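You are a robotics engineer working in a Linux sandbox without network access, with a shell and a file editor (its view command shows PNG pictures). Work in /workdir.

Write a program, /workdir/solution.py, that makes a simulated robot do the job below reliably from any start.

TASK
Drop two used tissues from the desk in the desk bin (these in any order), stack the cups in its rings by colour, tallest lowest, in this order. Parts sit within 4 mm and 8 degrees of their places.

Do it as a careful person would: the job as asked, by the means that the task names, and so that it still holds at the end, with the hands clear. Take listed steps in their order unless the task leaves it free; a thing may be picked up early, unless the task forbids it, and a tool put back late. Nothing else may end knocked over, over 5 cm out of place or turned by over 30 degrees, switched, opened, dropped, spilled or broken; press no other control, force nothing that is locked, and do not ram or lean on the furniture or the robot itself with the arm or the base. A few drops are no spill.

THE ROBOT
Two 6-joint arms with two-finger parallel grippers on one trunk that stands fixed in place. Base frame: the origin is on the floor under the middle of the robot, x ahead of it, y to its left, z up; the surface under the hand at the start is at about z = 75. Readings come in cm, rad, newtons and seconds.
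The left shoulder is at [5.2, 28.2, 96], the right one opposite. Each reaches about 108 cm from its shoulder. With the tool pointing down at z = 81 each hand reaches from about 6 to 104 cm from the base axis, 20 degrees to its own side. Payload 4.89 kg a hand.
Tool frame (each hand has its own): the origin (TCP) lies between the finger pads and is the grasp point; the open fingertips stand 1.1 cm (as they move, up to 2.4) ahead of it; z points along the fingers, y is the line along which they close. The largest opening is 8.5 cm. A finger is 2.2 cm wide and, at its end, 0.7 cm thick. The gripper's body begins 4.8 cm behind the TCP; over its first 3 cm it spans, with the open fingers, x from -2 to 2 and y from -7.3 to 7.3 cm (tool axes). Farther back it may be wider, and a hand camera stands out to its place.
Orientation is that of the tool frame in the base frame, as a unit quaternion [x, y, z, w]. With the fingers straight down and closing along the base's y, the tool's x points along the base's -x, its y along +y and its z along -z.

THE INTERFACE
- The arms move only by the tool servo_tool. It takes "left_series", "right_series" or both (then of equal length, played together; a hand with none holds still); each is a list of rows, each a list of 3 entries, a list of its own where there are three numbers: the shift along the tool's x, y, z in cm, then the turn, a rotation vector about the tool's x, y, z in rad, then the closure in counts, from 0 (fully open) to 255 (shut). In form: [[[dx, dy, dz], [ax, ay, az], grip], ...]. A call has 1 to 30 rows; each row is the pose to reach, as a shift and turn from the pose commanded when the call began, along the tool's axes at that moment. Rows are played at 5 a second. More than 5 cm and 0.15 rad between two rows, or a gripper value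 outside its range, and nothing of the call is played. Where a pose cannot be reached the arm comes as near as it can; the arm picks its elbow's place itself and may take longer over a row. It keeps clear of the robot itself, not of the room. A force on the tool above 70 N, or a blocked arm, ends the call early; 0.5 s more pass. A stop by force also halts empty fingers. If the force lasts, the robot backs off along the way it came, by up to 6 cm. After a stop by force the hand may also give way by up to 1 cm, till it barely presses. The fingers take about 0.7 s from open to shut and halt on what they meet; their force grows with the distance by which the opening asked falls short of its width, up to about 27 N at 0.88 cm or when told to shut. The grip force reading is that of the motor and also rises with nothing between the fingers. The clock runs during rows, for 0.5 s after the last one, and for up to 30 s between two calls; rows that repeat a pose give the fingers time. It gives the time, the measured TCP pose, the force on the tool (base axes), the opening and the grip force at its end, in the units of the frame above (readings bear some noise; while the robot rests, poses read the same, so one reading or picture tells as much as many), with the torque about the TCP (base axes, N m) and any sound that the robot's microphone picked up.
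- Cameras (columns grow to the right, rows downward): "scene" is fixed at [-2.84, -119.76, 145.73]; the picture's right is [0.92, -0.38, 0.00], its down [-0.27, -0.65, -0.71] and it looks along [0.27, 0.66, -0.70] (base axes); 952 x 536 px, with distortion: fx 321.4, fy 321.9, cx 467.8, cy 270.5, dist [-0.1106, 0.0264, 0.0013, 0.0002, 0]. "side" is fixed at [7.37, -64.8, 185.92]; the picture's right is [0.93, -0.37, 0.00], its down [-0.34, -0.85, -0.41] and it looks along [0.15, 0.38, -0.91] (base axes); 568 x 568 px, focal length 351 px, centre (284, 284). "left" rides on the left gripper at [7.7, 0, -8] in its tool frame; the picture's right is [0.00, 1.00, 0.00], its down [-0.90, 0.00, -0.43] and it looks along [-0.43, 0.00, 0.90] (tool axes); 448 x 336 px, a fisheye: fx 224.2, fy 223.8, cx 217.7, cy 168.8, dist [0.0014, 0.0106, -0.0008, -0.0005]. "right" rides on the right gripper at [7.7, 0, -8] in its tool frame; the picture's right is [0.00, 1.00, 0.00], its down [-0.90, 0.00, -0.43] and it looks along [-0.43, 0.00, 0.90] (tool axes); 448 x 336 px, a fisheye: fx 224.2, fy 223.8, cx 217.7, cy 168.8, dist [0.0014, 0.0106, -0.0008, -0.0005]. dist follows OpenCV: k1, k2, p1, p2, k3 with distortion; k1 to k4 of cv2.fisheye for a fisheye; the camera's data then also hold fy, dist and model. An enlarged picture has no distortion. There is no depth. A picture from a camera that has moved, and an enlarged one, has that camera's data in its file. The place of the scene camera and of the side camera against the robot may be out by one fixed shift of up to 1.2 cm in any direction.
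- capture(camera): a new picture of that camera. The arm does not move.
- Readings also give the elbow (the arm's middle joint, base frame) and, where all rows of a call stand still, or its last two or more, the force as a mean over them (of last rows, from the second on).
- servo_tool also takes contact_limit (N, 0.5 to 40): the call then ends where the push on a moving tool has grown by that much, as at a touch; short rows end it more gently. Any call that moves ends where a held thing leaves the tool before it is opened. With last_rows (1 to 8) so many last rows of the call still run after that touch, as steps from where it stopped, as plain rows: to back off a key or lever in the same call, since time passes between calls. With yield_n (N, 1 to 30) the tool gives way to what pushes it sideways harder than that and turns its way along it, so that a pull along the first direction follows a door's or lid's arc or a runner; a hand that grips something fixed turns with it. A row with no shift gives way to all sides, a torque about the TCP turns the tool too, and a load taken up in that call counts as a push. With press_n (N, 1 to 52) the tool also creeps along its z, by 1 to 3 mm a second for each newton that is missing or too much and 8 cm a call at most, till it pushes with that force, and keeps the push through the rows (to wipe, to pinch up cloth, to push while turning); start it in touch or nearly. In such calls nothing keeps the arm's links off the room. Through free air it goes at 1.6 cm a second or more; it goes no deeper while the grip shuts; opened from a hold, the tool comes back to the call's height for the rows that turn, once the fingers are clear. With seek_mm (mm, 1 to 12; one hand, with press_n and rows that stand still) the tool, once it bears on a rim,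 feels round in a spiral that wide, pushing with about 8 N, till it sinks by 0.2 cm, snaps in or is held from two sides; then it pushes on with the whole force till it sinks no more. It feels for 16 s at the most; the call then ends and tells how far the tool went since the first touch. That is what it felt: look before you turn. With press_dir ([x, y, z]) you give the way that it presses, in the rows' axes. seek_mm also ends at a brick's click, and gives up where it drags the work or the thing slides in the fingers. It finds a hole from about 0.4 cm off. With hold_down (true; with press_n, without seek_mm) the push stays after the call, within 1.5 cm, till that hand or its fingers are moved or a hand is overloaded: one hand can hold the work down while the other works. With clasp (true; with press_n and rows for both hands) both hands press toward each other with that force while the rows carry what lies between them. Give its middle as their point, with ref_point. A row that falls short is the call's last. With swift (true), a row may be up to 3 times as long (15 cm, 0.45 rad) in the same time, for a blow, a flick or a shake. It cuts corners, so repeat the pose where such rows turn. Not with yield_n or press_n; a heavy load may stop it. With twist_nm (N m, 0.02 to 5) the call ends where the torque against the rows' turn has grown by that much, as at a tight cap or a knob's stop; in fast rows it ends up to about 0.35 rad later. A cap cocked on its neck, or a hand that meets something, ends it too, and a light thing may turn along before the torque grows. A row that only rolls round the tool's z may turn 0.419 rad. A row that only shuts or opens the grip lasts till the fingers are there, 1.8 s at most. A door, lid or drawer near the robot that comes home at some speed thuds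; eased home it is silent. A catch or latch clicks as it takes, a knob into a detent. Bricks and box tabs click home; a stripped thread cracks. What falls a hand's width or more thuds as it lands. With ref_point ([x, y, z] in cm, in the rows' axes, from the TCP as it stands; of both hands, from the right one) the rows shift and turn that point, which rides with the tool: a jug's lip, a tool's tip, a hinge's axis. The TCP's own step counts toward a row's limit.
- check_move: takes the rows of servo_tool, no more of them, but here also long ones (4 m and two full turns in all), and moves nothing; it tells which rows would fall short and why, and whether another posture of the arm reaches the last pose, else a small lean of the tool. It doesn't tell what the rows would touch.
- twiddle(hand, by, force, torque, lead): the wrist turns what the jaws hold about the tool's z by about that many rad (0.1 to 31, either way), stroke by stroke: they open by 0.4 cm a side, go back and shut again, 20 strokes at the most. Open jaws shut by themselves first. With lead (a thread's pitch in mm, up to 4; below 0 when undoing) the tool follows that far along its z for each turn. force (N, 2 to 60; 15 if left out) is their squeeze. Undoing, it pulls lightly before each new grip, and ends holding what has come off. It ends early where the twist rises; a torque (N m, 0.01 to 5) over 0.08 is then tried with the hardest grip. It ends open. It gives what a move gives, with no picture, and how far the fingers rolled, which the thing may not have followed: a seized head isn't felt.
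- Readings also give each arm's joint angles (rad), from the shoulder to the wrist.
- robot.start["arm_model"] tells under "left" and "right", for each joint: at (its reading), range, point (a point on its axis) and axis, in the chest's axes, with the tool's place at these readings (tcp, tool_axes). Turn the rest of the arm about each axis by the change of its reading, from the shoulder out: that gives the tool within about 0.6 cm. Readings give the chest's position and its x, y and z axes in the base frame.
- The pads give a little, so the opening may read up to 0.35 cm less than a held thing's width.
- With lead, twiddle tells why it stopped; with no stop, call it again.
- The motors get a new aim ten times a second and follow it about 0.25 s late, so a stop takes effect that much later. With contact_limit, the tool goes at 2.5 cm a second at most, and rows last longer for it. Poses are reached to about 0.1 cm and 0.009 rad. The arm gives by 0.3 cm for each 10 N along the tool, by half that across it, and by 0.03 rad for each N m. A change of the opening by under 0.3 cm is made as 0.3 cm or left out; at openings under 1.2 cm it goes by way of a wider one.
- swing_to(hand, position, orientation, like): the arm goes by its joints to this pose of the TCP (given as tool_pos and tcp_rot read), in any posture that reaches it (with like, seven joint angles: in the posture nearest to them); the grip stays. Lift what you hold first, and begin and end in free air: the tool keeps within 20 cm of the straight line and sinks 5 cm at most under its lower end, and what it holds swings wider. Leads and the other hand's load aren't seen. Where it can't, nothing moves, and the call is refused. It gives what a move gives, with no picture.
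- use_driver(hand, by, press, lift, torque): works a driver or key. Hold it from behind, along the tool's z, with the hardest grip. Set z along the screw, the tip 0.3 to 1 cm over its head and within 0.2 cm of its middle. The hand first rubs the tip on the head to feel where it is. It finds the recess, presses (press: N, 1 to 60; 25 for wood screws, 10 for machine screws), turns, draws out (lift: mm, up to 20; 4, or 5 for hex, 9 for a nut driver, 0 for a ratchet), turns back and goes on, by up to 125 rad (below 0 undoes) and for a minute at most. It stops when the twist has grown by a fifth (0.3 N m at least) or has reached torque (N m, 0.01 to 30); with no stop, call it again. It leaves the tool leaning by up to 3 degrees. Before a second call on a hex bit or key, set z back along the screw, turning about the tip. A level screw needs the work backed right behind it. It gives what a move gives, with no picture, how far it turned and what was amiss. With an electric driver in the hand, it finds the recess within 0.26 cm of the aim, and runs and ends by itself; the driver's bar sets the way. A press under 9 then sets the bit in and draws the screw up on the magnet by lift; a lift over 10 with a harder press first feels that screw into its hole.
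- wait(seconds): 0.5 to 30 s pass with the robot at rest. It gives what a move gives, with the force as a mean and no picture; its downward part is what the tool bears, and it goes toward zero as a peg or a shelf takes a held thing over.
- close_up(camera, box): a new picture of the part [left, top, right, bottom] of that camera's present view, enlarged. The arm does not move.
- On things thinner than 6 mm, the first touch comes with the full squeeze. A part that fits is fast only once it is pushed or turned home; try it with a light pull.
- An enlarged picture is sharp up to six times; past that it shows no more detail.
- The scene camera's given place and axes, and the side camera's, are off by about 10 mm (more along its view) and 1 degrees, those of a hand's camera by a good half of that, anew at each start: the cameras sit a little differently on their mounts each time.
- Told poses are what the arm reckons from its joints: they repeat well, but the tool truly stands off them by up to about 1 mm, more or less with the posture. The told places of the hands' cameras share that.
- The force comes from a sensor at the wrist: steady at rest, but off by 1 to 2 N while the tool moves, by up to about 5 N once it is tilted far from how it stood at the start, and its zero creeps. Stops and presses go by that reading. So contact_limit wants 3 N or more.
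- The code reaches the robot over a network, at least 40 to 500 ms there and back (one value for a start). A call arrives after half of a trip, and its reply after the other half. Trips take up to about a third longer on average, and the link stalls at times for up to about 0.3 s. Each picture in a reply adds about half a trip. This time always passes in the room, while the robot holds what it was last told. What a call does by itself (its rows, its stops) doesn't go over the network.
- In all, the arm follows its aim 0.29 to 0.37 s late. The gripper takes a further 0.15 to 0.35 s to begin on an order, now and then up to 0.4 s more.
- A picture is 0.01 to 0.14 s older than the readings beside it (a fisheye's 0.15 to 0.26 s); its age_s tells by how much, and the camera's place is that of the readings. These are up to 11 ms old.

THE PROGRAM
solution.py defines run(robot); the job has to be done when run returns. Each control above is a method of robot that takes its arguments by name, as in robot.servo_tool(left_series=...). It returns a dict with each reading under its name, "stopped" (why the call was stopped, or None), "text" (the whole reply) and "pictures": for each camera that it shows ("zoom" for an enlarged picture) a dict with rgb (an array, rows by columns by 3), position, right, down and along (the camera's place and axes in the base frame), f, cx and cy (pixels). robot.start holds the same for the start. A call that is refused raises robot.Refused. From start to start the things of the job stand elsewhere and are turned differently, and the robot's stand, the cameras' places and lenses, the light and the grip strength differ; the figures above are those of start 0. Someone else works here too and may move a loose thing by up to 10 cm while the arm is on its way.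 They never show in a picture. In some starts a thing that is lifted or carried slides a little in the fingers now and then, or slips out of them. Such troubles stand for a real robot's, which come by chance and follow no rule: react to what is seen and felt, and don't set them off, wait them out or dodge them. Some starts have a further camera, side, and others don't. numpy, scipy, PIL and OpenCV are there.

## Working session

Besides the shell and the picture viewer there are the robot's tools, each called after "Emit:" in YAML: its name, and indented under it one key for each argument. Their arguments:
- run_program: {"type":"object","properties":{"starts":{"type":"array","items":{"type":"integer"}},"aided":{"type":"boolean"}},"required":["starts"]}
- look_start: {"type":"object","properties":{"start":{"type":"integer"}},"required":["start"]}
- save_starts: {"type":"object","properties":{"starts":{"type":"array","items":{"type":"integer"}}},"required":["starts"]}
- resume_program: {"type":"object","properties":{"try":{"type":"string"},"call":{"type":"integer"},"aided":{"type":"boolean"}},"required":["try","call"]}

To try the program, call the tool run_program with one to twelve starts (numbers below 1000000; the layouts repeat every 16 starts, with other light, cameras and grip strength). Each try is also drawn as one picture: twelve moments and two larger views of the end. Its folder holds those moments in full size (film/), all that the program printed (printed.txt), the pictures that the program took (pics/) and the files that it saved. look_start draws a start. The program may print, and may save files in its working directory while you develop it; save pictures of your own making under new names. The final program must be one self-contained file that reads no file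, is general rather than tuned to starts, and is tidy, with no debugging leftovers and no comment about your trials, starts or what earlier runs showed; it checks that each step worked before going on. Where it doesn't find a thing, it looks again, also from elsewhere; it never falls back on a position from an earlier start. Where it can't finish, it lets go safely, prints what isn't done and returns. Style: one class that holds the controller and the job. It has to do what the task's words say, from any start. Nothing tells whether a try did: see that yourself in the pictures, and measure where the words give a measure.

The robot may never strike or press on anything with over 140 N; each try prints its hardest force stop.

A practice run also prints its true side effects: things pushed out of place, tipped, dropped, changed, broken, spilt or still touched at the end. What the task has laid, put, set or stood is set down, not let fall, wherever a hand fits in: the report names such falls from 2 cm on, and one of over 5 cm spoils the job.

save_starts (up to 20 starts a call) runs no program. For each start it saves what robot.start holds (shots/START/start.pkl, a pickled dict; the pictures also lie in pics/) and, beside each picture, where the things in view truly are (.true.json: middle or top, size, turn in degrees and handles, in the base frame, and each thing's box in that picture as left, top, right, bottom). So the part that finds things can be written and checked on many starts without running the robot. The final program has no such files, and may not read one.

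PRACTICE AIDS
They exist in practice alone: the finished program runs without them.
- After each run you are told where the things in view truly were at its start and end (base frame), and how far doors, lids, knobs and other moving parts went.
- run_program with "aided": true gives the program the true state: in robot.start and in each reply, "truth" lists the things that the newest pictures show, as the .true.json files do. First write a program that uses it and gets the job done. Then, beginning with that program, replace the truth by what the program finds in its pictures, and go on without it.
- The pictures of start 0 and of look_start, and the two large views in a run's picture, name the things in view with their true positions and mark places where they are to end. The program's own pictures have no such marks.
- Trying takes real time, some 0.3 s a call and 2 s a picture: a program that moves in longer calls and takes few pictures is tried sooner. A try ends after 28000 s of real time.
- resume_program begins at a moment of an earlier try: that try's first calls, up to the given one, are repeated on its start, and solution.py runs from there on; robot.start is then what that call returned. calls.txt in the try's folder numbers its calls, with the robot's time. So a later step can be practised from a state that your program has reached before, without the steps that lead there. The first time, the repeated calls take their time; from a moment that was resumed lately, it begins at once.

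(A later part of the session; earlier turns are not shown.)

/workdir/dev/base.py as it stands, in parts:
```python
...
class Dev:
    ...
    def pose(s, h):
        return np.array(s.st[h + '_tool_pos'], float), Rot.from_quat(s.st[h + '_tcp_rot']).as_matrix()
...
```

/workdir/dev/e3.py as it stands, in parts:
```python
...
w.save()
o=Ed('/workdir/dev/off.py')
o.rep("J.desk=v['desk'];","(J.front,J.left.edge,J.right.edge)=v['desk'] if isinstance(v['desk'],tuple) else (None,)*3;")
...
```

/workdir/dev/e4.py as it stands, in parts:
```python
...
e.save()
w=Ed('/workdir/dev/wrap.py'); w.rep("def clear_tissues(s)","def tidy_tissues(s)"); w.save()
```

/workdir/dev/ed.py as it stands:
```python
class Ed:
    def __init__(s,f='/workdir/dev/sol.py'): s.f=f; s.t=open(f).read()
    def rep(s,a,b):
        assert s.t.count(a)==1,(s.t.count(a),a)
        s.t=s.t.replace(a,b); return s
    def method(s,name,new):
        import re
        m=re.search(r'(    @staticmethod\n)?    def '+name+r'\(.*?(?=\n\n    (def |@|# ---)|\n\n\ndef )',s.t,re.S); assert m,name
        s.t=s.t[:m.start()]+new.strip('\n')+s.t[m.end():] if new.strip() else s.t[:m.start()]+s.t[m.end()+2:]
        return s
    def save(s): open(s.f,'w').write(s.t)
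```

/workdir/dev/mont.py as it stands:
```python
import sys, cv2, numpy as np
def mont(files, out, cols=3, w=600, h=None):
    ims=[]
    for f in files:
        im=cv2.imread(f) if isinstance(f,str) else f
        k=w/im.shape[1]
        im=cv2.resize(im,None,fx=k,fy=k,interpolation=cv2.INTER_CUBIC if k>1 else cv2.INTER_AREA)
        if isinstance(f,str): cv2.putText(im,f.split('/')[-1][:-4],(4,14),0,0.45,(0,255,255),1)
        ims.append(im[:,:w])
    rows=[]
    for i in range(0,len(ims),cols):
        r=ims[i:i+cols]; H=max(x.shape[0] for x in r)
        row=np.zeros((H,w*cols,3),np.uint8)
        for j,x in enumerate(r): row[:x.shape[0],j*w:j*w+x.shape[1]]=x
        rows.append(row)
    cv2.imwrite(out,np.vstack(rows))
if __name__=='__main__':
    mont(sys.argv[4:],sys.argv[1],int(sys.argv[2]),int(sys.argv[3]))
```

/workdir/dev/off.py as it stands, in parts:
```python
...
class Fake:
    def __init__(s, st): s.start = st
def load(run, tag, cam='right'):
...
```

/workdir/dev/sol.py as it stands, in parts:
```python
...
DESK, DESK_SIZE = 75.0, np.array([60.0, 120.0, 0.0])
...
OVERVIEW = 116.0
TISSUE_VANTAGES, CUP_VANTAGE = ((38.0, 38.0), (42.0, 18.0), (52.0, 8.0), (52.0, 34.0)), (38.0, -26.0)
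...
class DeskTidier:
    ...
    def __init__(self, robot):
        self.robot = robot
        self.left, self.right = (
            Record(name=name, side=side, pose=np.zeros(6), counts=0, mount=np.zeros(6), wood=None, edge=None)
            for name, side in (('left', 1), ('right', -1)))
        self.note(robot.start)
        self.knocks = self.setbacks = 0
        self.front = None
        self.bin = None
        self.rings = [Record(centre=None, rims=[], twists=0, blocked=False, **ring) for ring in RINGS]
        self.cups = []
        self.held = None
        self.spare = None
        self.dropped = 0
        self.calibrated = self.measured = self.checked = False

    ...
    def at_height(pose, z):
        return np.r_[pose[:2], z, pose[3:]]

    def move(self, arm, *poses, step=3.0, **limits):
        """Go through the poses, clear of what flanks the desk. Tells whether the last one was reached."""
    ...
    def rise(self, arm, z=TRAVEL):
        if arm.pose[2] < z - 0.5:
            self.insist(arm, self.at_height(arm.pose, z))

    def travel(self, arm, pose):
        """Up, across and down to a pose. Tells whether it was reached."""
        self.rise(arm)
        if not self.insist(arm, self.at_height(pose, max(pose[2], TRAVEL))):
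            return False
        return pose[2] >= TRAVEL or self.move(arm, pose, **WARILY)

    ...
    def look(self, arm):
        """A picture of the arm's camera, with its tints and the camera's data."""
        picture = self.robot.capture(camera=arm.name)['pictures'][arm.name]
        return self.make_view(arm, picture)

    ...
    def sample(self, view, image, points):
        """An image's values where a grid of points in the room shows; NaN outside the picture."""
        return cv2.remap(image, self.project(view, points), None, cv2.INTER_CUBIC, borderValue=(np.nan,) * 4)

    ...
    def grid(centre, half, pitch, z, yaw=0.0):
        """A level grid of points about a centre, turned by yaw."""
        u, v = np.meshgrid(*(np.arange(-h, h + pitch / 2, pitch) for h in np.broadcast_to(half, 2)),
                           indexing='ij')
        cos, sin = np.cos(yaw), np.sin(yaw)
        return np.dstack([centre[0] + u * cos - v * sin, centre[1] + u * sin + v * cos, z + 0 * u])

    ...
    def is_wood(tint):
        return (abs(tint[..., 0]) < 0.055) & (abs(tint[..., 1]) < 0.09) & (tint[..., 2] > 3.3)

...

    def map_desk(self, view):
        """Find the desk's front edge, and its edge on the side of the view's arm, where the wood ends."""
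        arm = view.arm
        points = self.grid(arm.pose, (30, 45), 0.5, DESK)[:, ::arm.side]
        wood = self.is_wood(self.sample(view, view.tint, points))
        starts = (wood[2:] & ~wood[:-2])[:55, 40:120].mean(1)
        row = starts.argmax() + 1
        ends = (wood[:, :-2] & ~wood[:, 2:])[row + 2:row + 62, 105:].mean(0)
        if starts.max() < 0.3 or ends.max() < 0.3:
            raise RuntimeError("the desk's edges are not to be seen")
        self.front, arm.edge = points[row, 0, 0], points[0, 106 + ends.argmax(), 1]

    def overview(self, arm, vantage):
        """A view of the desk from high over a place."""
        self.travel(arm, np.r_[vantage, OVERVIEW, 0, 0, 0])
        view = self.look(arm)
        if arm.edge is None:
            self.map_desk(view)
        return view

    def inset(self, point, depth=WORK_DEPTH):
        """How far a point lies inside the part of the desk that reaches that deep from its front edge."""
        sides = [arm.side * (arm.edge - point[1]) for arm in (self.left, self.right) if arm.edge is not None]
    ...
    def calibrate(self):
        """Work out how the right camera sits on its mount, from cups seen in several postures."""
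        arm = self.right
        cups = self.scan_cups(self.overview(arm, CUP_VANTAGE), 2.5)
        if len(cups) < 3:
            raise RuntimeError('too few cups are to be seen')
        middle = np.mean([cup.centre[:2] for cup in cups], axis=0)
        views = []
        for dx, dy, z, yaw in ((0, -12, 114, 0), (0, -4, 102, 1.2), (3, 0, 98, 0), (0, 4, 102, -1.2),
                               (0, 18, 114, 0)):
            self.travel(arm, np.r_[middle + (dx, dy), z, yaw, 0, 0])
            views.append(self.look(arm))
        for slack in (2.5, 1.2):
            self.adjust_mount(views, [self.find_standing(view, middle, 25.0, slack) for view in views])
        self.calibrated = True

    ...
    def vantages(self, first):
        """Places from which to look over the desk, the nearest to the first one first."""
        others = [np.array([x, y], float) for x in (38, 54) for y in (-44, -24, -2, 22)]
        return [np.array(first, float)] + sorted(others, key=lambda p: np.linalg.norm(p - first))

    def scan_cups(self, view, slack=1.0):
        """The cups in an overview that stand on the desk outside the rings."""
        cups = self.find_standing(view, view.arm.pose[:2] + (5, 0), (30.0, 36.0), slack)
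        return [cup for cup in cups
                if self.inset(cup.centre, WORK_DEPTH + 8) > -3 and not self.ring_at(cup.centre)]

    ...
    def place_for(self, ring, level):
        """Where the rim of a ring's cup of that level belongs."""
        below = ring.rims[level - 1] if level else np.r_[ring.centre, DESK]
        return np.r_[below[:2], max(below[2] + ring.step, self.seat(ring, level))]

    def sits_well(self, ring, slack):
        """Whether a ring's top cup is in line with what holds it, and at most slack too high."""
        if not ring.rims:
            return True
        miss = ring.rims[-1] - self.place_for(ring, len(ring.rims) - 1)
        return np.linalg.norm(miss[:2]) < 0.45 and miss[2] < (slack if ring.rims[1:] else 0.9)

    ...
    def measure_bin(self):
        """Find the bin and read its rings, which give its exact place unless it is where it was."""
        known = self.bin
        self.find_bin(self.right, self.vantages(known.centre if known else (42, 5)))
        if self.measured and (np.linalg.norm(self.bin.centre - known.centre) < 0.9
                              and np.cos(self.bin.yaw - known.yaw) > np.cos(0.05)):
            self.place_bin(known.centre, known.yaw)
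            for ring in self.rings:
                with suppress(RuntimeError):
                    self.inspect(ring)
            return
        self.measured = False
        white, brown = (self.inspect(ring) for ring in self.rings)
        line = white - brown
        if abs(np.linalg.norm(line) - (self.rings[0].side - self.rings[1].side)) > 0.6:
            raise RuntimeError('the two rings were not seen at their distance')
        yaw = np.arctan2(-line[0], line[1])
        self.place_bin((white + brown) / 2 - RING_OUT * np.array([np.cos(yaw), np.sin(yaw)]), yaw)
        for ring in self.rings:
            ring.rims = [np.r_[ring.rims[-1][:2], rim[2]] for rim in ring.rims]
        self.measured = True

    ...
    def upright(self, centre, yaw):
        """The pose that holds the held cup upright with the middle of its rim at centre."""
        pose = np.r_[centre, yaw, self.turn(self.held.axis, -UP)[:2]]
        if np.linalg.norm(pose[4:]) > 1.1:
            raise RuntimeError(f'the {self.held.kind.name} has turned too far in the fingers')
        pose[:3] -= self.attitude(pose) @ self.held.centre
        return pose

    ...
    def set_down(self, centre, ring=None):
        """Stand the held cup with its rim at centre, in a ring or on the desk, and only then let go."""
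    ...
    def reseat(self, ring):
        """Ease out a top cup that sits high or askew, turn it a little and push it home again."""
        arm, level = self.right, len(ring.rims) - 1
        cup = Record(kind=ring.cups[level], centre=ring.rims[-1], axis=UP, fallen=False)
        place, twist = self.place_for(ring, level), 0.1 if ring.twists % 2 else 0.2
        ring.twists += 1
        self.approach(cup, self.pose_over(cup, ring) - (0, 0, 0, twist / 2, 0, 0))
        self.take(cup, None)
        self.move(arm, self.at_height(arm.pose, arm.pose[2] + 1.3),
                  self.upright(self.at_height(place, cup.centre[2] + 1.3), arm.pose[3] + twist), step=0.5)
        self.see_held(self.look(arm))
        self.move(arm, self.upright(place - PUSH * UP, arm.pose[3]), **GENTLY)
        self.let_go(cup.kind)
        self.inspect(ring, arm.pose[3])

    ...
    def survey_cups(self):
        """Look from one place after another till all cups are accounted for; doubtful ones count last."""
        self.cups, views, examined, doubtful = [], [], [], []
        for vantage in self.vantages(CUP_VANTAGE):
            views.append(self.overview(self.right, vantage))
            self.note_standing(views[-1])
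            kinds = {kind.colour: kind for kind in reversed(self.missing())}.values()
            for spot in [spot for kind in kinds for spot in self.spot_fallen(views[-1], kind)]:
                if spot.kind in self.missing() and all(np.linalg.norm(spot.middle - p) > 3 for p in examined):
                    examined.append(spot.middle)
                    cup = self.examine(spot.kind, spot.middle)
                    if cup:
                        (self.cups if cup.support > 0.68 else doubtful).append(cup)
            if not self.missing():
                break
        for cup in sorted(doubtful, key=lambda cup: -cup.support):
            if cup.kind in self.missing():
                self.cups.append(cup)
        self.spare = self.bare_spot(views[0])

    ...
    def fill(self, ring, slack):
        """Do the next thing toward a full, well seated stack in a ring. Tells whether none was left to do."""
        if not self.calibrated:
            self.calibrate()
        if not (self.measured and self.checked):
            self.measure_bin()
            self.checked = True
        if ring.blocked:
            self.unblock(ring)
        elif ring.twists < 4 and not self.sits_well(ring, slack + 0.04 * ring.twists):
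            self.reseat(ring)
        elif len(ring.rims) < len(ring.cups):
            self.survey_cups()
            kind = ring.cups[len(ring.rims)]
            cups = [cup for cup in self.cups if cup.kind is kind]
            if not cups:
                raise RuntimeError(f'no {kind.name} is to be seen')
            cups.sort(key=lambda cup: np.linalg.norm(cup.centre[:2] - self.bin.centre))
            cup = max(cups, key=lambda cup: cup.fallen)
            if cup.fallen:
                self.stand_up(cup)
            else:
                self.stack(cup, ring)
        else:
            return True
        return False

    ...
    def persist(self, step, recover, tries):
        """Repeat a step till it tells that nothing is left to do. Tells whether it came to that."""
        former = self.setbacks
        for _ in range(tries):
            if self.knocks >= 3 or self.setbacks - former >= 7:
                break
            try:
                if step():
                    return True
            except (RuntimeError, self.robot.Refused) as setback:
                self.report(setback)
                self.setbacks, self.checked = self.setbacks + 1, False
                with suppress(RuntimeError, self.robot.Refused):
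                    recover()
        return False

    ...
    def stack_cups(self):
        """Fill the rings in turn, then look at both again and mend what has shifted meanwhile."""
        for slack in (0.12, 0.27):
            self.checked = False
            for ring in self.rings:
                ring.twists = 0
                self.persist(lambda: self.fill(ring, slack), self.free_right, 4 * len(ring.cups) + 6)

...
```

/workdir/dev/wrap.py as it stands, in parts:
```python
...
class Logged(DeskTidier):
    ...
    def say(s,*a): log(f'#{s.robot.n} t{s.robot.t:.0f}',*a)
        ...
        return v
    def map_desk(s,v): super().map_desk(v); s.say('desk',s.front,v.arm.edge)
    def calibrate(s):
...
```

```bash
cd /workdir; cp dev/sol.py dev/sol_050.py; python3 - <<'E'
import sys; sys.path.insert(0,'dev')
from ed import Ed
e=Ed()
e.rep("""        self.move(arm, self.at_height(arm.pose, arm.pose[2] + 1.3),
                  self.upright(self.at_height(place, cup.centre[2] + 1.3), arm.pose[3] + twist), step=0.5)
""","""        self.move(arm, self.at_height(arm.pose, arm.pose[2] + lift),
                  self.upright(self.at_height(place, cup.centre[2] + lift), arm.pose[3] + twist), step=0.5)
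""")
e.rep("""        place, twist = self.place_for(ring, level), 0.1 if ring.twists % 2 else 0.2
""","""        place, lift, twist = self.place_for(ring, level), 1.7, 0.1 if ring.twists % 2 else 0.2
""")
e.rep("ring.twists < 4 and not self.sits_well(ring, slack + 0.04 * ring.twists)","ring.twists < 6 and not self.sits_well(ring, slack + 0.02 * ring.twists)")
e.rep("for slack in (0.12, 0.27):","for slack in (0.13, 0.26):")
e.rep("4 * len(ring.cups) + 6","7 * len(ring.cups) + 5")
e.method('map_desk','''    def map_desk(self, view):
        """Find where the wood ends in front and on the side of the view's arm. Tells whether it does."""
        arm = view.arm
        points = self.grid(arm.pose, (30, 45), 0.5, DESK)[:, ::arm.side]
        wood = self.is_wood(self.sample(view, view.tint, points))
        starts = (wood[2:] & ~wood[:-2])[:55, 40:120].mean(1)
        row = starts.argmax() + 1
        ends = (wood[:, :-2] & ~wood[:, 2:])[row + 2:row + 62, 105:].mean(0)
        if starts.max() < 0.3 or ends.max() < 0.3:
            return False
        self.front, arm.edge = points[row, 0, 0], points[0, 106 + ends.argmax(), 1]
        return True
''')
e.method('overview','''    def overview(self, arm, vantage):
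        """A view of the desk from high over a place, or from near it till the desk's edges are known."""
        for shift in ((0, 0), (8, -6 * arm.side), (0, -12 * arm.side)):
            self.travel(arm, np.r_[np.add(vantage, shift), OVERVIEW, 0, 0, 0])
            view = self.look(arm)
            if arm.edge is not None or self.map_desk(view):
                return view
            arm.wood = None
        raise RuntimeError("the desk's edges are not to be seen")
''')
e.rep("""        cups = self.scan_cups(self.overview(arm, CUP_VANTAGE), 2.5)
        if len(cups) < 3:
            raise RuntimeError('too few cups are to be seen')
""","""        for vantage in self.vantages(CUP_VANTAGE):
            cups = self.scan_cups(self.overview(arm, vantage), 2.5)
            if len(cups) >= 3:
                break
        else:
            raise RuntimeError('too few cups are to be seen')
""")
e.rep("""        self.robot = robot
""","""        self.robot = robot
        self.troubles = (RuntimeError, ValueError, robot.Refused)       # ValueError: a fit that breaks down
""")
e.rep("except (RuntimeError, self.robot.Refused) as setback:","except self.troubles as setback:")
e.rep("""                with suppress(RuntimeError, self.robot.Refused):
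                    recover()""","""                with suppress(*self.troubles):
                    recover()""")
e.rep("""        with suppress(RuntimeError, self.robot.Refused):
            self.rise(self.right, OVERVIEW)""","""        with suppress(*self.troubles):
            self.rise(self.right, OVERVIEW)""")
e.rep("""            with suppress(RuntimeError):
                self.set_down(np.r_[self.held.home""","""            with suppress(*self.troubles):
                self.set_down(np.r_[self.held.home""")
e.save()
s=open('dev/wrap.py').read().replace("def map_desk(s,v): super().map_desk(v); s.say('desk',s.front,v.arm.edge)","def map_desk(s,v): r=super().map_desk(v); s.say('desk',s.front,v.arm.edge); return r")
open('dev/wrap.py','w').write(s)
s=open('dev/off.py').read().replace("def __init__(s, st): s.start = st","Refused=KeyError\n    def __init__(s, st): s.start = st")
open('dev/off.py','w').write(s)
E
awk '{ if (length($0)>110) print FNR": "$0 }' dev/sol.py; diff dev/sol_050.py dev/sol.py | grep -c '^[<>]'; python3 dev/t12.py | head -2 | cut -c1-20; sed -n '/def map_desk/,/def inset/p' dev/sol.py | tail -16; cat > solution.py <<'E'
import sys; sys.path.insert(0,'/workdir/dev')
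from wrap import Logged
def run(robot): Logged(robot).run()
E
```

```text
47
024 1.0 [[-0.15, -0.
024 0.98 [[-0.15, -0
        if starts.max() < 0.3 or ends.max() < 0.3:
            return False
        self.front, arm.edge = points[row, 0, 0], points[0, 106 + ends.argmax(), 1]
        return True

    def overview(self, arm, vantage):
        """A view of the desk from high over a place, or from near it till the desk's edges are known."""
        for shift in ((0, 0), (8, -6 * arm.side), (0, -12 * arm.side)):
            self.travel(arm, np.r_[np.add(vantage, shift), OVERVIEW, 0, 0, 0])
            view = self.look(arm)
            if arm.edge is not None or self.map_desk(view):
                return view
            arm.wood = None
        raise RuntimeError("the desk's edges are not to be seen")

    def inset(self, point, depth=WORK_DEPTH):
```

Emit:
run_program:
  starts: [242,268,261,239,274,280,254,228]
  aided: true

```text
start 242: the program ran to its end; ended at 437 s after 266 calls; force stops 0; side effects: none; picture: runs/051_start242/film.png
truly, at the start (base frame, cm): used tissue middle [42.9, 26.3, 76.1], its own corners [[34.7, 34.1, 75.0], [38.8, 24.2, 77.0], [49.5, 19.6, 78.5], [47.5, 29.7, 78.3]], 69% lying open; desk bin middle [50.8, -1.2, 79.6], turned -32.0 degrees; used tissue middle [44.0, 44.4, 76.1], its own corners [[38.3, 48.0, 79.3], [38.0, 37.5, 75.2], [51.3, 38.8, 78.4], [51.3, 52.1, 75.0]], 75% lying open; tall used paper cup middle [50.8, -23.1, 80.8], turned -95.0 degrees; short used paper cup middle [40.1, -31.8, 79.8], turned 120.0 degrees; used coffee cup middle [41.0, -22.0, 78.0], turned -90.0 degrees; used coffee cup middle [53.4, -34.8, 78.0], turned -101.0 degrees; used coffee cup middle [49.5, -46.0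, 78.0], turned -95.0 degrees; bottle cap middle [80.5, -33.7, 94.0], turned -90.0 degrees; sticky note middle [70.0, -64.0, 106.0], turned 180.0 degrees; drinking bottle middle [80.5, -33.5, 84.5], turned -90.0 degrees; charging plug middle [61.5, -41.9, 75.4], turned 90.0 degrees; large notebook middle [67.5, 22.1, 75.2], turned -118.0 degrees; large notebook cover middle [68.7, 22.3, 75.5], turned to -0.0 degrees (shut 0.0, open 175.0); sticky note middle [82.0, -64.0, 108.0], turned 180.0 degrees; wet wipe middle [82.8, 41.1, 80.4], its own corners [[76.5, 36.7, 80.3], [75.8, 43.7, 80.7], [89.2, 45.1, 80.7], [89.9, 38.1, 80.3]], 36% lying open
truly, at the end (base frame, cm): used tissue middle [45.7, -0.7, 77.1], its own corners [[36.7, 3.3, 76.2], [42.2, -1.3, 77.0], [49.5, -6.3, 80.0], [50.3, 0.4, 77.3]], 46% lying open; desk bin middle [50.8, -1.2, 79.6], turned -32.0 degrees; used tissue middle [46.5, 2.7, 78.2], its own corners [[41.8, 5.2, 81.1], [43.5, -1.8, 78.2], [52.1, -2.6, 80.6], [53.8, 8.3, 76.2]], 50% lying open; tall used paper cup middle [62.8, -2.6, 81.6], turned -100.0 degrees; short used paper cup middle [62.8, -2.6, 85.2], turned 103.0 degrees; used coffee cup middle [57.7, -11.2, 78.8], turned -89.0 degrees; used coffee cup middle [57.7, -11.2, 81.0], turned -89.0 degrees; used coffee cup middle [57.7, -11.2, 83.2], turned -66.0 degrees; bottle cap middle [80.5, -33.7, 94.0], turned -90.0 degrees; drinking bottle middle [80.5, -33.5, 84.5], turned -90.0 degrees; click pad middle [76.8, 2.3, 76.6], slid to -0.0 (shut 0.0, open 0.1); second shift key middle [83.9, -9.0, 76.6], slid to -0.0 (shut 0.0, open 0.1); enter key middle [85.6, -9.4, 76.6], slid to -0.0 (shut 0.0, open 0.1); space key middle [81.9, 2.5, 76.6], slid to -0.0 (shut 0.0, open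 0.1)
truly, parts that move: large notebook cover turns from 0 (shut) to 175 (open) degrees: -0 at the start, -0 to -0 on the way, -0 at the end; wipes lid turns from 0 (shut) to 150 (open) degrees: 170 at the start, 170 to 170 on the way, 170 at the end; earbud case lid turns from 0 (shut) to 105 (open) degrees: -0 at the start, -0 to -0 on the way, -0 at the end; ctrl key slides from 0 (shut) to 1 (open) mm: -0 at the start, -0 to -0 on the way, -0 at the end; small notebook cover turns from 0 (shut) to 175 (open) degrees: -0 at the start, -0 to -0 on the way, -0 at the end; fn key slides from 0 (shut) to 1 (open) mm: -0 at the start, -0 to -0 on the way, -0 at the end; click pad slides from 0 (shut) to 1 (open) mm: -0 at the start, -0 to -0 on the way, -0 at the end; space key slides from 0 (shut) to 1 (open) mm: -0 at the start, -0 to -0 on the way, -0 at the end
Done.

start 268: the program ran to its end; ended at 448 s after 246 calls; force stops 0; side effects: none; picture: runs/051_start268/film.png
truly, at the start (base frame, cm): used tissue middle [39.0, 49.4, 76.1], its own corners [[33.3, 53.0, 79.3], [33.0, 42.5, 75.2], [46.3, 43.8, 78.4], [46.3, 57.1, 75.0]], 75% lying open; desk bin middle [37.4, 4.2, 79.6], turned 101.0 degrees; used tissue middle [37.9, 31.3, 76.1], its own corners [[29.7, 39.1, 75.0], [33.8, 29.2, 77.0], [44.5, 24.6, 78.5], [42.5, 34.7, 78.3]], 69% lying open; tall used paper cup middle [47.8, -19.1, 80.8], turned -100.0 degrees; short used paper cup middle [30.8, -27.6, 79.8], turned -108.0 degrees; used coffee cup middle [36.3, -18.0, 78.0], turned -89.0 degrees; used coffee cup middle [52.0, -29.4, 78.0], turned -67.0 degrees; used coffee cup middle [43.2, -37.9, 78.0], turned -90.0 degrees; bottle cap middle [75.5, -28.7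, 94.0], turned -90.0 degrees; drinking bottle middle [75.5, -28.5, 84.5], turned -90.0 degrees; charging plug middle [56.5, -36.9, 75.4], turned 90.0 degrees; sticky note middle [65.0, -59.0, 106.0], turned 180.0 degrees; large notebook middle [62.5, 27.1, 75.2], turned -118.0 degrees; large notebook cover middle [63.7, 27.3, 75.5], turned to -0.0 degrees (shut 0.0, open 175.0); second shift key middle [78.9, -4.0, 76.6], slid to -0.0 (shut 0.0, open 0.1)
truly, at the end (base frame, cm): used tissue middle [37.6, -2.0, 77.2], its own corners [[27.9, 2.3, 76.2], [33.9, -3.8, 76.8], [42.1, -6.5, 78.7], [41.9, 0.3, 77.3]], 52% lying open; desk bin middle [37.4, 4.2, 79.6], turned 101.0 degrees; used tissue middle [38.6, 1.6, 78.4], its own corners [[32.8, 0.2, 79.1], [35.1, -4.7, 78.7], [44.0, 2.6, 81.0], [43.1, 8.6, 76.2]], 44% lying open; tall used paper cup middle [30.3, 14.1, 81.6], turned -150.0 degrees; short used paper cup middle [30.3, 14.1, 85.2], turned -105.0 degrees; used coffee cup middle [40.2, 15.8, 78.8], turned -97.0 degrees; used coffee cup middle [40.2, 15.8, 81.0], turned -97.0 degrees; used coffee cup middle [40.2, 15.8, 83.2], turned -119.0 degrees; large notebook middle [62.5, 27.1, 75.2], turned -118.0 degrees; large notebook cover middle [63.7, 27.3, 75.5], turned to -0.0 degrees (shut 0.0, open 175.0)
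truly, parts that move: large notebook cover turns from 0 (shut) to 175 (open) degrees: -0 at the start, -0 to -0 on the way, -0 at the end; second shift key slides from 0 (shut) to 1 (open) mm: -0 at the start, -0 to -0 on the way, -0 at the end; earbud case lid turns from 0 (shut) to 105 (open) degrees: -0 at the start, -0 to -0 on the way, -0 at the end; ctrl key slides from 0 (shut) to 1 (open) mm: -0 at the start, -0 to -0 on the way, -0 at the end; small notebook cover turns from 0 (shut) to 175 (open) degrees: -0 at the start, -0 to -0 on the way, -0 at the end; fn key slides from 0 (shut) to 1 (open) mm: -0 at the start, -0 to -0 on the way, -0 at the end; click pad slides from 0 (shut) to 1 (open) mm: -0 at the start, -0 to -0 on the way, -0 at the end; space key slides from 0 (shut) to 1 (open) mm: -0 at the start, -0 to -0 on the way, -0 at the end
Done.

start 261: the program ran to its end; ended at 480 s after 283 calls; force stops 0; side effects: none; picture: runs/051_start261/film.png
truly, at the start (base frame, cm): used tissue middle [42.0, 42.6, 76.2], its own corners [[33.9, 50.4, 75.0], [38.1, 40.7, 76.5], [46.4, 37.5, 78.3], [46.6, 45.4, 78.2]], 66% lying open; desk bin middle [50.3, 21.2, 79.8], turned 115.0 degrees; used tissue middle [44.0, 59.4, 76.1], its own corners [[38.3, 63.0, 79.3], [38.0, 52.5, 75.2], [51.3, 53.8, 78.4], [51.3, 67.1, 75.0]], 75% lying open; tall used paper cup middle [51.9, -10.0, 80.8], turned -5.0 degrees; short used paper cup middle [39.1, -17.1, 79.8], turned -71.0 degrees; used coffee cup middle [42.2, -4.7, 78.0], turned -106.0 degrees; used coffee cup middle [55.3, -23.0, 78.0], turned -76.0 degrees; used coffee cup middle [42.8, -32.6, 78.0], turned -94.0 degrees; bottle cap middle [80.5, -18.7, 94.0], turned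 -90.0 degrees; wipes lid middle [82.2, 62.0, 82.5], turned to 170.0 degrees (shut 0.0, open 150.0); large notebook middle [67.5, 37.1, 75.2], turned -118.0 degrees; wet wipe middle [82.8, 56.1, 80.4], its own corners [[76.5, 51.7, 80.3], [75.8, 58.7, 80.7], [89.2, 60.1, 80.7], [89.9, 53.1, 80.3]], 36% lying open; large notebook cover middle [68.8, 37.3, 75.5], turned to -0.0 degrees (shut 0.0, open 175.0)
truly, at the end (base frame, cm): used tissue middle [50.9, 16.2, 77.5], its own corners [[41.7, 16.6, 79.6], [48.6, 15.0, 77.1], [56.0, 15.1, 79.7], [52.8, 20.0, 77.6]], 42% lying open; desk bin middle [50.3, 21.2, 79.8], turned 115.0 degrees; used tissue middle [50.9, 19.3, 79.0], its own corners [[44.4, 17.9, 79.3], [47.4, 12.9, 80.0], [57.8, 19.6, 81.9], [54.9, 26.4, 76.4]], 44% lying open; tall used paper cup middle [40.8, 29.0, 81.6], turned -49.0 degrees; short used paper cup middle [40.8, 29.0, 85.3], turned -71.0 degrees; used coffee cup middle [50.2, 33.1, 79.0], turned -142.0 degrees; used coffee cup middle [50.2, 33.1, 81.2], turned -97.0 degrees; used coffee cup middle [50.1, 33.1, 83.5], turned -119.0 degrees; large notebook cover middle [68.8, 37.3, 75.5], turned to -0.0 degrees (shut 0.0, open 175.0); click pad middle [76.8, 17.3, 76.6], slid to -0.0 (shut 0.0, open 0.1); earbud case lid middle [81.4, 38.0, 77.1], turned to -0.0 degrees (shut 0.0, open 105.0); ctrl key middle [81.8, 30.1, 76.6], slid to -0.0 (shut 0.0, open 0.1); earbud case middle [81.5, 38.0, 75.7], turned -78.0 degrees; shift key middle [83.6, 29.2, 76.6], slid to -0.0 (shut 0.0, open 0.1); letter z key middle [83.6, 26.2, 76.6], slid to -0.0 (shut 0.0, open 0.1); space key middle [81.9, 17.5, 76.6], slid to -0.0 (shut 0.0, open 0.1)
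truly, parts that move: wipes lid turns from 0 (shut) to 150 (open) degrees: 170 at the start, 170 to 170 on the way, 170 at the end; large notebook cover turns from 0 (shut) to 175 (open) degrees: -0 at the start, -0 to -0 on the way, -0 at the end; click pad slides from 0 (shut) to 1 (open) mm: -0 at the start, -0 to -0 on the way, -0 at the end; earbud case lid turns from 0 (shut) to 105 (open) degrees: -0 at the start, -0 to -0 on the way, -0 at the end; small notebook cover turns from 0 (shut) to 175 (open) degrees: -0 at the start, -0 to -0 on the way, -0 at the end; ctrl key slides from 0 (shut) to 1 (open) mm: -0 at the start, -0 to -0 on the way, -0 at the end; space key slides from 0 (shut) to 1 (open) mm: -0 at the start, -0 to -0 on the way, -0 at the end; second shift key slides from 0 (shut) to 1 (open) mm: -0 at the start, -0 to -0 on the way, -0 at the end
Done.

start 239: the program ran to its end; ended at 1900 s after 875 calls; force stops 0; side effects: none; picture: runs/051_start239/film.png
truly, at the start (base frame, cm): used tissue middle [37.9, 36.3, 76.1], its own corners [[29.7, 44.1, 75.0], [33.8, 34.2, 77.0], [44.5, 29.6, 78.5], [42.5, 39.7, 78.3]], 69% lying open; desk bin middle [36.6, 12.4, 79.6], turned -99.0 degrees; used tissue middle [39.0, 54.4, 76.1], its own corners [[33.3, 58.0, 79.3], [33.0, 47.5, 75.2], [46.3, 48.8, 78.4], [46.3, 62.1, 75.0]], 75% lying open; tall used paper cup middle [51.9, -10.3, 80.8], turned -2.0 degrees; short used paper cup middle [32.5, -23.1, 79.8], turned 142.0 degrees; used coffee cup middle [37.0, -9.6, 78.0], turned -98.0 degrees; used coffee cup middle [52.8, -21.6, 78.0], turned -69.0 degrees; used coffee cup middle [44.4, -34.6, 78.0], turned -84.0 degrees; bottle cap middle [75.5, -23.7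, 94.0], turned -90.0 degrees; large notebook middle [62.5, 32.1, 75.2], turned -118.0 degrees; large notebook cover middle [63.7, 32.3, 75.5], turned to -0.0 degrees (shut 0.0, open 175.0); click pad middle [71.8, 12.3, 76.6], slid to -0.0 (shut 0.0, open 0.1); down arrow key middle [77.1, -0.1, 76.6], slid to -0.0 (shut 0.0, open 0.1); forward arrow key middle [77.1, -2.0, 76.6], slid to -0.0 (shut 0.0, open 0.1); up arrow key middle [77.1, 1.7, 76.6], slid to -0.0 (shut 0.0, open 0.1); back arrow key middle [77.0, 3.7, 76.6], slid to -0.0 (shut 0.0, open 0.1)
truly, at the end (base frame, cm): used tissue middle [36.6, 14.5, 77.2], its own corners [[27.1, 13.8, 76.2], [34.9, 12.2, 76.8], [43.9, 14.9, 79.8], [37.9, 17.8, 77.4]], 46% lying open; desk bin middle [36.6, 12.4, 79.6], turned -99.0 degrees; used tissue middle [37.6, 18.0, 78.8], its own corners [[33.9, 19.4, 82.3], [34.9, 13.8, 81.5], [43.3, 14.2, 82.4], [44.0, 24.4, 76.2]], 46% lying open; tall used paper cup middle [39.8, 0.8, 81.6], turned 147.0 degrees; short used paper cup middle [39.8, 0.7, 85.4], turned -80.0 degrees; used coffee cup middle [29.9, 2.3, 78.8], turned 175.0 degrees; used coffee cup middle [29.9, 2.3, 81.0], turned -27.0 degrees; used coffee cup middle [29.9, 2.3, 83.5], turned -147.0 degrees; click pad middle [71.8, 12.3, 76.6], slid to -0.0 (shut 0.0, open 0.1)
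truly, parts that move: large notebook cover turns from 0 (shut) to 175 (open) degrees: -0 at the start, -0 to -0 on the way, -0 at the end; click pad slides from 0 (shut) to 1 (open) mm: -0 at the start, -0 to -0 on the way, -0 at the end; down arrow key slides from 0 (shut) to 1 (open) mm: -0 at the start, -0 to -0 on the way, -0 at the end; forward arrow key slides from 0 (shut) to 1 (open) mm: -0 at the start, -0 to -0 on the way, -0 at the end; up arrow key slides from 0 (shut) to 1 (open) mm: -0 at the start, -0 to -0 on the way, -0 at the end; back arrow key slides from 0 (shut) to 1 (open) mm: -0 at the start, -0 to -0 on the way, -0 at the end; wipes lid turns from 0 (shut) to 150 (open) degrees: 170 at the start, 170 to 170 on the way, 170 at the end; earbud case lid turns from 0 (shut) to 105 (open) degrees: -0 at the start, -0 to -0 on the way, -0 at the end
CRASH

start 274: the program ran to its end; ended at 861 s after 504 calls; force stops 0; side effects: none; picture: runs/051_start274/film.png
truly, at the start (base frame, cm): used tissue middle [42.9, 26.3, 76.1], its own corners [[34.7, 34.1, 75.0], [38.8, 24.2, 77.0], [49.5, 19.6, 78.5], [47.5, 29.7, 78.3]], 69% lying open; desk bin middle [50.8, -1.2, 79.6], turned -32.0 degrees; used tissue middle [44.0, 44.4, 76.1], its own corners [[38.3, 48.0, 79.3], [38.0, 37.5, 75.2], [51.3, 38.8, 78.4], [51.3, 52.1, 75.0]], 75% lying open; tall used paper cup middle [50.8, -23.1, 80.8], turned -95.0 degrees; short used paper cup middle [40.1, -31.8, 79.8], turned 120.0 degrees; used coffee cup middle [41.0, -22.0, 78.0], turned -90.0 degrees; used coffee cup middle [53.4, -34.8, 78.0], turned -101.0 degrees; used coffee cup middle [49.5, -46.0, 78.0], turned -95.0 degrees; bottle cap middle [80.5, -33.7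, 94.0], turned -90.0 degrees; large notebook middle [67.5, 22.1, 75.2], turned -118.0 degrees; large notebook cover middle [68.7, 22.3, 75.5], turned to -0.0 degrees (shut 0.0, open 175.0); sticky note middle [70.0, -64.0, 106.0], turned 180.0 degrees; drinking bottle middle [80.5, -33.5, 84.5], turned -90.0 degrees; earbud case lid middle [81.4, 23.0, 77.1], turned to -0.0 degrees (shut 0.0, open 105.0); click pad middle [76.8, 2.3, 76.6], slid to -0.0 (shut 0.0, open 0.1); charging plug middle [61.5, -41.9, 75.4], turned 90.0 degrees
truly, at the end (base frame, cm): used tissue middle [46.5, -0.4, 77.4], its own corners [[38.4, 6.4, 76.2], [42.6, -2.9, 79.5], [51.1, -5.1, 80.1], [50.8, 1.0, 77.1]], 52% lying open; desk bin middle [50.8, -1.2, 79.6], turned -32.0 degrees; used tissue middle [46.6, 3.2, 78.7], its own corners [[41.0, 5.2, 80.6], [41.3, -2.3, 78.5], [52.9, 1.9, 81.8], [51.5, 8.8, 76.6]], 43% lying open; tall used paper cup middle [62.7, -2.9, 81.6], turned -74.0 degrees; short used paper cup middle [62.7, -2.9, 85.2], turned 173.0 degrees; used coffee cup middle [57.3, -11.3, 78.8], turned -156.0 degrees; used coffee cup middle [57.3, -11.3, 81.1], turned -88.0 degrees; used coffee cup middle [57.3, -11.3, 83.3], turned -66.0 degrees; bottle cap middle [80.5, -33.7, 94.0], turned -90.0 degrees; click pad middle [76.8, 2.3, 76.6], slid to -0.0 (shut 0.0, open 0.1); space key middle [81.9, 2.5, 76.6], slid to -0.0 (shut 0.0, open 0.1); laptop lid middle [99.2, 2.0, 86.5], turned to 115.5 degrees (shut 0.0, open 115.0); up arrow key middle [82.1, -8.3, 76.6], slid to -0.0 (shut 0.0, open 0.1); slash key middle [83.8, -5.8, 76.6], slid to -0.0 (shut 0.0, open 0.1); second shift key middle [83.9, -9.0, 76.6], slid to -0.0 (shut 0.0, open 0.1); laptop middle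 [83.3, 1.8, 75.9], turned -89.0 degrees
truly, parts that move: large notebook cover turns from 0 (shut) to 175 (open) degrees: -0 at the start, -0 to -0 on the way, -0 at the end; earbud case lid turns from 0 (shut) to 105 (open) degrees: -0 at the start, -0 to -0 on the way, -0 at the end; click pad slides from 0 (shut) to 1 (open) mm: -0 at the start, -0 to -0 on the way, -0 at the end; shift key slides from 0 (shut) to 1 (open) mm: -0 at the start, -0 to -0 on the way, -0 at the end; small notebook cover turns from 0 (shut) to 175 (open) degrees: -0 at the start, -0 to -0 on the way, -0 at the end; ctrl key slides from 0 (shut) to 1 (open) mm: -0 at the start, -0 to -0 on the way, -0 at the end; fn key slides from 0 (shut) to 1 (open) mm: -0 at the start, -0 to -0 on the way, -0 at the end; space key slides from 0 (shut) to 1 (open) mm: -0 at the start, -0 to -0 on the way, -0 at the end
Done.

start 280: the program ran to its end; ended at 641 s after 321 calls; force stops 0; side effects: none; picture: runs/051_start280/film.png
truly, at the start (base frame, cm): used tissue middle [37.2, 32.4, 76.3], its own corners [[29.2, 40.3, 75.0], [33.2, 30.6, 76.3], [42.0, 26.9, 78.9], [41.9, 35.3, 78.3]], 67% lying open; desk bin middle [43.3, 10.6, 79.8], turned 55.0 degrees; used tissue middle [39.0, 49.4, 76.1], its own corners [[33.3, 53.0, 79.3], [32.9, 42.5, 75.2], [46.3, 43.8, 78.4], [46.3, 57.1, 75.0]], 75% lying open; tall used paper cup middle [50.9, -18.5, 80.8], turned 83.0 degrees; short used paper cup middle [32.4, -28.2, 79.8], turned 122.0 degrees; used coffee cup middle [31.9, -13.3, 78.0], turned -91.0 degrees; used coffee cup middle [51.9, -29.0, 78.0], turned -95.0 degrees; used coffee cup middle [42.3, -41.7, 78.0], turned -102.0 degrees; bottle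 cap middle [75.5, -28.7, 94.0], turned -90.0 degrees; drinking bottle middle [75.5, -28.5, 84.5], turned -90.0 degrees; charging plug middle [56.5, -36.9, 75.4], turned 90.0 degrees; large notebook cover middle [63.7, 27.3, 75.5], turned to -0.0 degrees (shut 0.0, open 175.0); second shift key middle [78.9, -4.0, 76.6], slid to -0.0 (shut 0.0, open 0.1); enter key middle [80.6, -4.4, 76.6], slid to -0.0 (shut 0.0, open 0.1); sticky note middle [65.0, -58.9, 106.0], turned -180.0 degrees; click pad middle [71.8, 7.4, 76.6], slid to -0.0 (shut 0.0, open 0.1)
truly, at the end (base frame, cm): used tissue middle [39.7, 5.0, 77.3], its own corners [[32.3, 11.3, 76.3], [35.3, 5.0, 77.4], [41.1, 2.7, 77.4], [45.2, 5.0, 77.7]], 42% lying open; desk bin middle [43.3, 10.6, 79.8], turned 55.0 degrees; used tissue middle [40.9, 8.6, 78.5], its own corners [[36.7, 8.6, 81.8], [37.5, 4.0, 80.6], [46.8, 4.2, 81.4], [46.3, 15.6, 76.4]], 46% lying open; tall used paper cup middle [45.7, 22.3, 81.8], turned 108.0 degrees; short used paper cup middle [45.7, 22.3, 85.5], turned 131.0 degrees; used coffee cup middle [53.8, 16.6, 79.1], turned -69.0 degrees; used coffee cup middle [53.8, 16.6, 81.3], turned -69.0 degrees; used coffee cup middle [53.8, 16.6, 83.5], turned -69.0 degrees; click pad middle [71.8, 7.4, 76.6], slid to -0.0 (shut 0.0, open 0.1); large notebook cover middle [63.7, 27.3, 75.5], turned to -0.0 degrees (shut 0.0, open 175.0); lock key middle [76.8, 16.2, 76.6], slid to -0.0 (shut 0.0, open 0.1); ctrl key middle [76.8, 20.2, 76.6], slid to -0.0 (shut 0.0, open 0.1); letter z key middle [78.6, 16.2, 76.6], slid to -0.0 (shut 0.0, open 0.1); shift key middle [78.6, 19.2, 76.6], slid to -0.0 (shut 0.0, open 0.1); earbud case lid middle [76.4, 28.0, 77.1], turned to -0.0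 degrees (shut 0.0, open 105.0); space key middle [76.9, 7.5, 76.6], slid to -0.0 (shut 0.0, open 0.1)
truly, parts that move: large notebook cover turns from 0 (shut) to 175 (open) degrees: -0 at the start, -0 to -0 on the way, -0 at the end; second shift key slides from 0 (shut) to 1 (open) mm: -0 at the start, -0 to -0 on the way, -0 at the end; enter key slides from 0 (shut) to 1 (open) mm: -0 at the start, -0 to -0 on the way, -0 at the end; click pad slides from 0 (shut) to 1 (open) mm: -0 at the start, -0 to -0 on the way, -0 at the end; earbud case lid turns from 0 (shut) to 105 (open) degrees: -0 at the start, -0 to -0 on the way, -0 at the end; small notebook cover turns from 0 (shut) to 175 (open) degrees: -0 at the start, -0 to -0 on the way, -0 at the end; ctrl key slides from 0 (shut) to 1 (open) mm: -0 at the start, -0 to -0 on the way, -0 at the end; fn key slides from 0 (shut) to 1 (open) mm: -0 at the start, -0 to -0 on the way, -0 at the end
Done.

start 254: the program ran to its end; ended at 742 s after 366 calls; force stops 0; side effects: none; picture: runs/051_start254/film.png
truly, at the start (base frame, cm): used tissue middle [38.1, 32.2, 77.1], its own corners [[29.5, 39.0, 75.0], [34.5, 30.9, 77.7], [44.6, 25.1, 79.4], [43.2, 36.0, 79.2]], 61% lying open; desk bin middle [38.9, 12.7, 79.6], turned 77.0 degrees; used tissue middle [39.0, 49.4, 76.1], its own corners [[33.3, 53.0, 79.3], [32.9, 42.5, 75.2], [46.3, 43.8, 78.4], [46.3, 57.1, 75.0]], 75% lying open; tall used paper cup middle [50.4, -16.8, 80.8], turned 104.0 degrees; short used paper cup middle [39.0, -27.6, 79.8], turned 59.0 degrees; used coffee cup middle [40.0, -16.7, 78.0], turned -57.0 degrees; used coffee cup middle [50.2, -28.1, 78.0], turned -106.0 degrees; used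 coffee cup middle [44.5, -39.5, 78.0], turned -85.0 degrees; wipes lid middle [77.2, 52.0, 82.5], turned to 170.0 degrees (shut 0.0, open 150.0); wet wipe middle [77.8, 46.1, 80.4], its own corners [[71.5, 41.7, 80.3], [70.7, 48.7, 80.7], [84.2, 50.1, 80.7], [84.9, 43.1, 80.3]], 36% lying open; wet wipes pack middle [77.8, 46.2, 78.5], turned -84.0 degrees; bottle cap middle [75.5, -28.7, 94.0], turned -90.0 degrees; small notebook cover middle [76.3, 43.3, 75.4], turned to -0.0 degrees (shut 0.0, open 175.0); small notebook middle [76.3, 43.3, 75.2], turned 39.0 degrees; large notebook cover middle [63.7, 27.3, 75.5], turned to -0.0 degrees (shut 0.0, open 175.0); earbud case lid middle [76.4, 28.0, 77.1], turned to -0.0 degrees (shut 0.0, open 105.0)
truly, at the end (base frame, cm): used tissue middle [37.0, 6.3, 77.8], its own corners [[36.8, 14.4, 76.2], [34.9, 6.6, 77.2], [31.2, 1.1, 79.2], [42.1, 2.2, 79.5]], 38% lying open; desk bin middle [38.9, 12.7, 79.6], turned 77.0 degrees; used tissue middle [37.0, 9.5, 79.5], its own corners [[31.4, 11.9, 81.9], [35.0, 2.1, 81.5], [44.4, 9.9, 82.4], [41.5, 17.2, 76.2]], 52% lying open; tall used paper cup middle [36.6, 24.7, 81.6], turned 162.0 degrees; short used paper cup middle [36.6, 24.7, 85.2], turned 72.0 degrees; used coffee cup middle [46.3, 22.2, 78.8], turned 7.0 degrees; used coffee cup middle [46.3, 22.2, 81.1], turned -15.0 degrees; used coffee cup middle [46.3, 22.2, 83.3], turned -38.0 degrees; large notebook middle [62.4, 27.2, 75.2], turned -118.0 degrees; large notebook cover middle [63.7, 27.3, 75.5], turned to -0.0 degrees (shut 0.0, open 175.0)
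truly, parts that move: wipes lid turns from 0 (shut) to 150 (open) degrees: 170 at the start, 170 to 170 on the way, 170 at the end; small notebook cover turns from 0 (shut) to 175 (open) degrees: -0 at the start, -0 to -0 on the way, -0 at the end; large notebook cover turns from 0 (shut) to 175 (open) degrees: -0 at the start, -0 to -0 on the way, -0 at the end; earbud case lid turns from 0 (shut) to 105 (open) degrees: -0 at the start, -0 to -0 on the way, -0 at the end; ctrl key slides from 0 (shut) to 1 (open) mm: -0 at the start, -0 to -0 on the way, -0 at the end; fn key slides from 0 (shut) to 1 (open) mm: -0 at the start, -0 to -0 on the way, -0 at the end; click pad slides from 0 (shut) to 1 (open) mm: -0 at the start, -0 to -0 on the way, -0 at the end; space key slides from 0 (shut) to 1 (open) mm: -0 at the start, -0 to -0 on the way, -0 at the end
Done.

start 228: the program ran to its end; ended at 559 s after 265 calls; force stops 0; side effects: none; picture: runs/051_start228/film.png
truly, at the start (base frame, cm): used tissue middle [44.0, 44.4, 76.1], its own corners [[38.3, 48.0, 79.3], [38.0, 37.5, 75.2], [51.3, 38.8, 78.4], [51.3, 52.1, 75.0]], 75% lying open; desk bin middle [52.7, 1.0, 79.6], turned -22.0 degrees; used tissue middle [42.9, 26.3, 76.1], its own corners [[34.7, 34.1, 75.0], [38.8, 24.2, 77.0], [49.5, 19.6, 78.5], [47.5, 29.7, 78.3]], 69% lying open; tall used paper cup middle [57.1, -20.6, 80.8], turned 174.0 degrees; short used paper cup middle [41.5, -33.4, 79.8], turned 150.0 degrees; used coffee cup middle [43.9, -21.2, 78.0], turned -69.0 degrees; used coffee cup middle [54.9, -36.7, 78.0], turned -93.0 degrees; used coffee cup middle [44.8, -45.3, 78.0], turned -70.0 degrees; wipes lid middle [82.2, 47.0, 82.5],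 turned to 170.0 degrees (shut 0.0, open 150.0); wet wipe middle [82.8, 41.1, 80.4], its own corners [[76.5, 36.7, 80.3], [75.8, 43.7, 80.7], [89.2, 45.1, 80.7], [89.9, 38.1, 80.3]], 36% lying open; large notebook cover middle [68.7, 22.3, 75.5], turned to -0.0 degrees (shut 0.0, open 175.0); wet wipes pack middle [82.8, 41.1, 78.5], turned -84.0 degrees; bottle cap middle [80.5, -33.7, 94.0], turned -90.0 degrees; earbud case lid middle [81.4, 23.0, 77.1], turned to -0.0 degrees (shut 0.0, open 105.0); small notebook cover middle [81.3, 38.3, 75.4], turned to -0.0 degrees (shut 0.0, open 175.0); small notebook middle [81.3, 38.3, 75.2], turned 39.0 degrees
truly, at the end (base frame, cm): used tissue middle [48.2, 1.1, 77.5], its own corners [[40.1, 7.8, 76.3], [43.4, -3.5, 78.3], [51.2, -1.9, 76.7], [54.5, 2.1, 78.1]], 44% lying open; desk bin middle [52.7, 1.0, 79.6], turned -22.0 degrees; used tissue middle [49.2, 4.5, 78.7], its own corners [[44.1, 7.4, 81.3], [46.4, -1.9, 80.4], [56.0, 1.3, 81.7], [55.6, 10.3, 77.2]], 51% lying open; tall used paper cup middle [64.8, 1.7, 81.6], turned 171.0 degrees; short used paper cup middle [64.8, 1.7, 85.2], turned 148.0 degrees; used coffee cup middle [60.9, -7.6, 78.8], turned -61.0 degrees; used coffee cup middle [60.9, -7.6, 81.0], turned -61.0 degrees; used coffee cup middle [60.9, -7.6, 83.2], turned -38.0 degrees; bottle cap middle [80.5, -33.7, 94.0], turned -90.0 degrees; click pad middle [76.8, 2.3, 76.6], slid to -0.0 (shut 0.0, open 0.1); back arrow key middle [82.0, -6.3, 76.6], slid to -0.0 (shut 0.0, open 0.1); forward arrow key middle [82.1, -12.0, 76.6], slid to -0.0 (shut 0.0, open 0.1); second shift key middle [83.9, -9.0, 76.6], slid to -0.0 (shut 0.0, open 0.1); full stop key middle [83.8, -3.9, 76.6],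 slid to -0.0 (shut 0.0, open 0.1); space key middle [81.9, 2.5, 76.6], slid to -0.0 (shut 0.0, open 0.1); enter key middle [85.6, -9.4, 76.6], slid to -0.0 (shut 0.0, open 0.1)
truly, parts that move: wipes lid turns from 0 (shut) to 150 (open) degrees: 170 at the start, 170 to 170 on the way, 170 at the end; large notebook cover turns from 0 (shut) to 175 (open) degrees: -0 at the start, -0 to -0 on the way, -0 at the end; earbud case lid turns from 0 (shut) to 105 (open) degrees: -0 at the start, -0 to -0 on the way, -0 at the end; small notebook cover turns from 0 (shut) to 175 (open) degrees: -0 at the start, -0 to -0 on the way, -0 at the end; click pad slides from 0 (shut) to 1 (open) mm: -0 at the start, -0 to -0 on the way, -0 at the end; space key slides from 0 (shut) to 1 (open) mm: -0 at the start, -0 to -0 on the way, -0 at the end; second shift key slides from 0 (shut) to 1 (open) mm: -0 at the start, -0 to -0 on the way, -0 at the end; enter key slides from 0 (shut) to 1 (open) mm: -0 at the start, -0 to -0 on the way, -0 at the end
Done.
```

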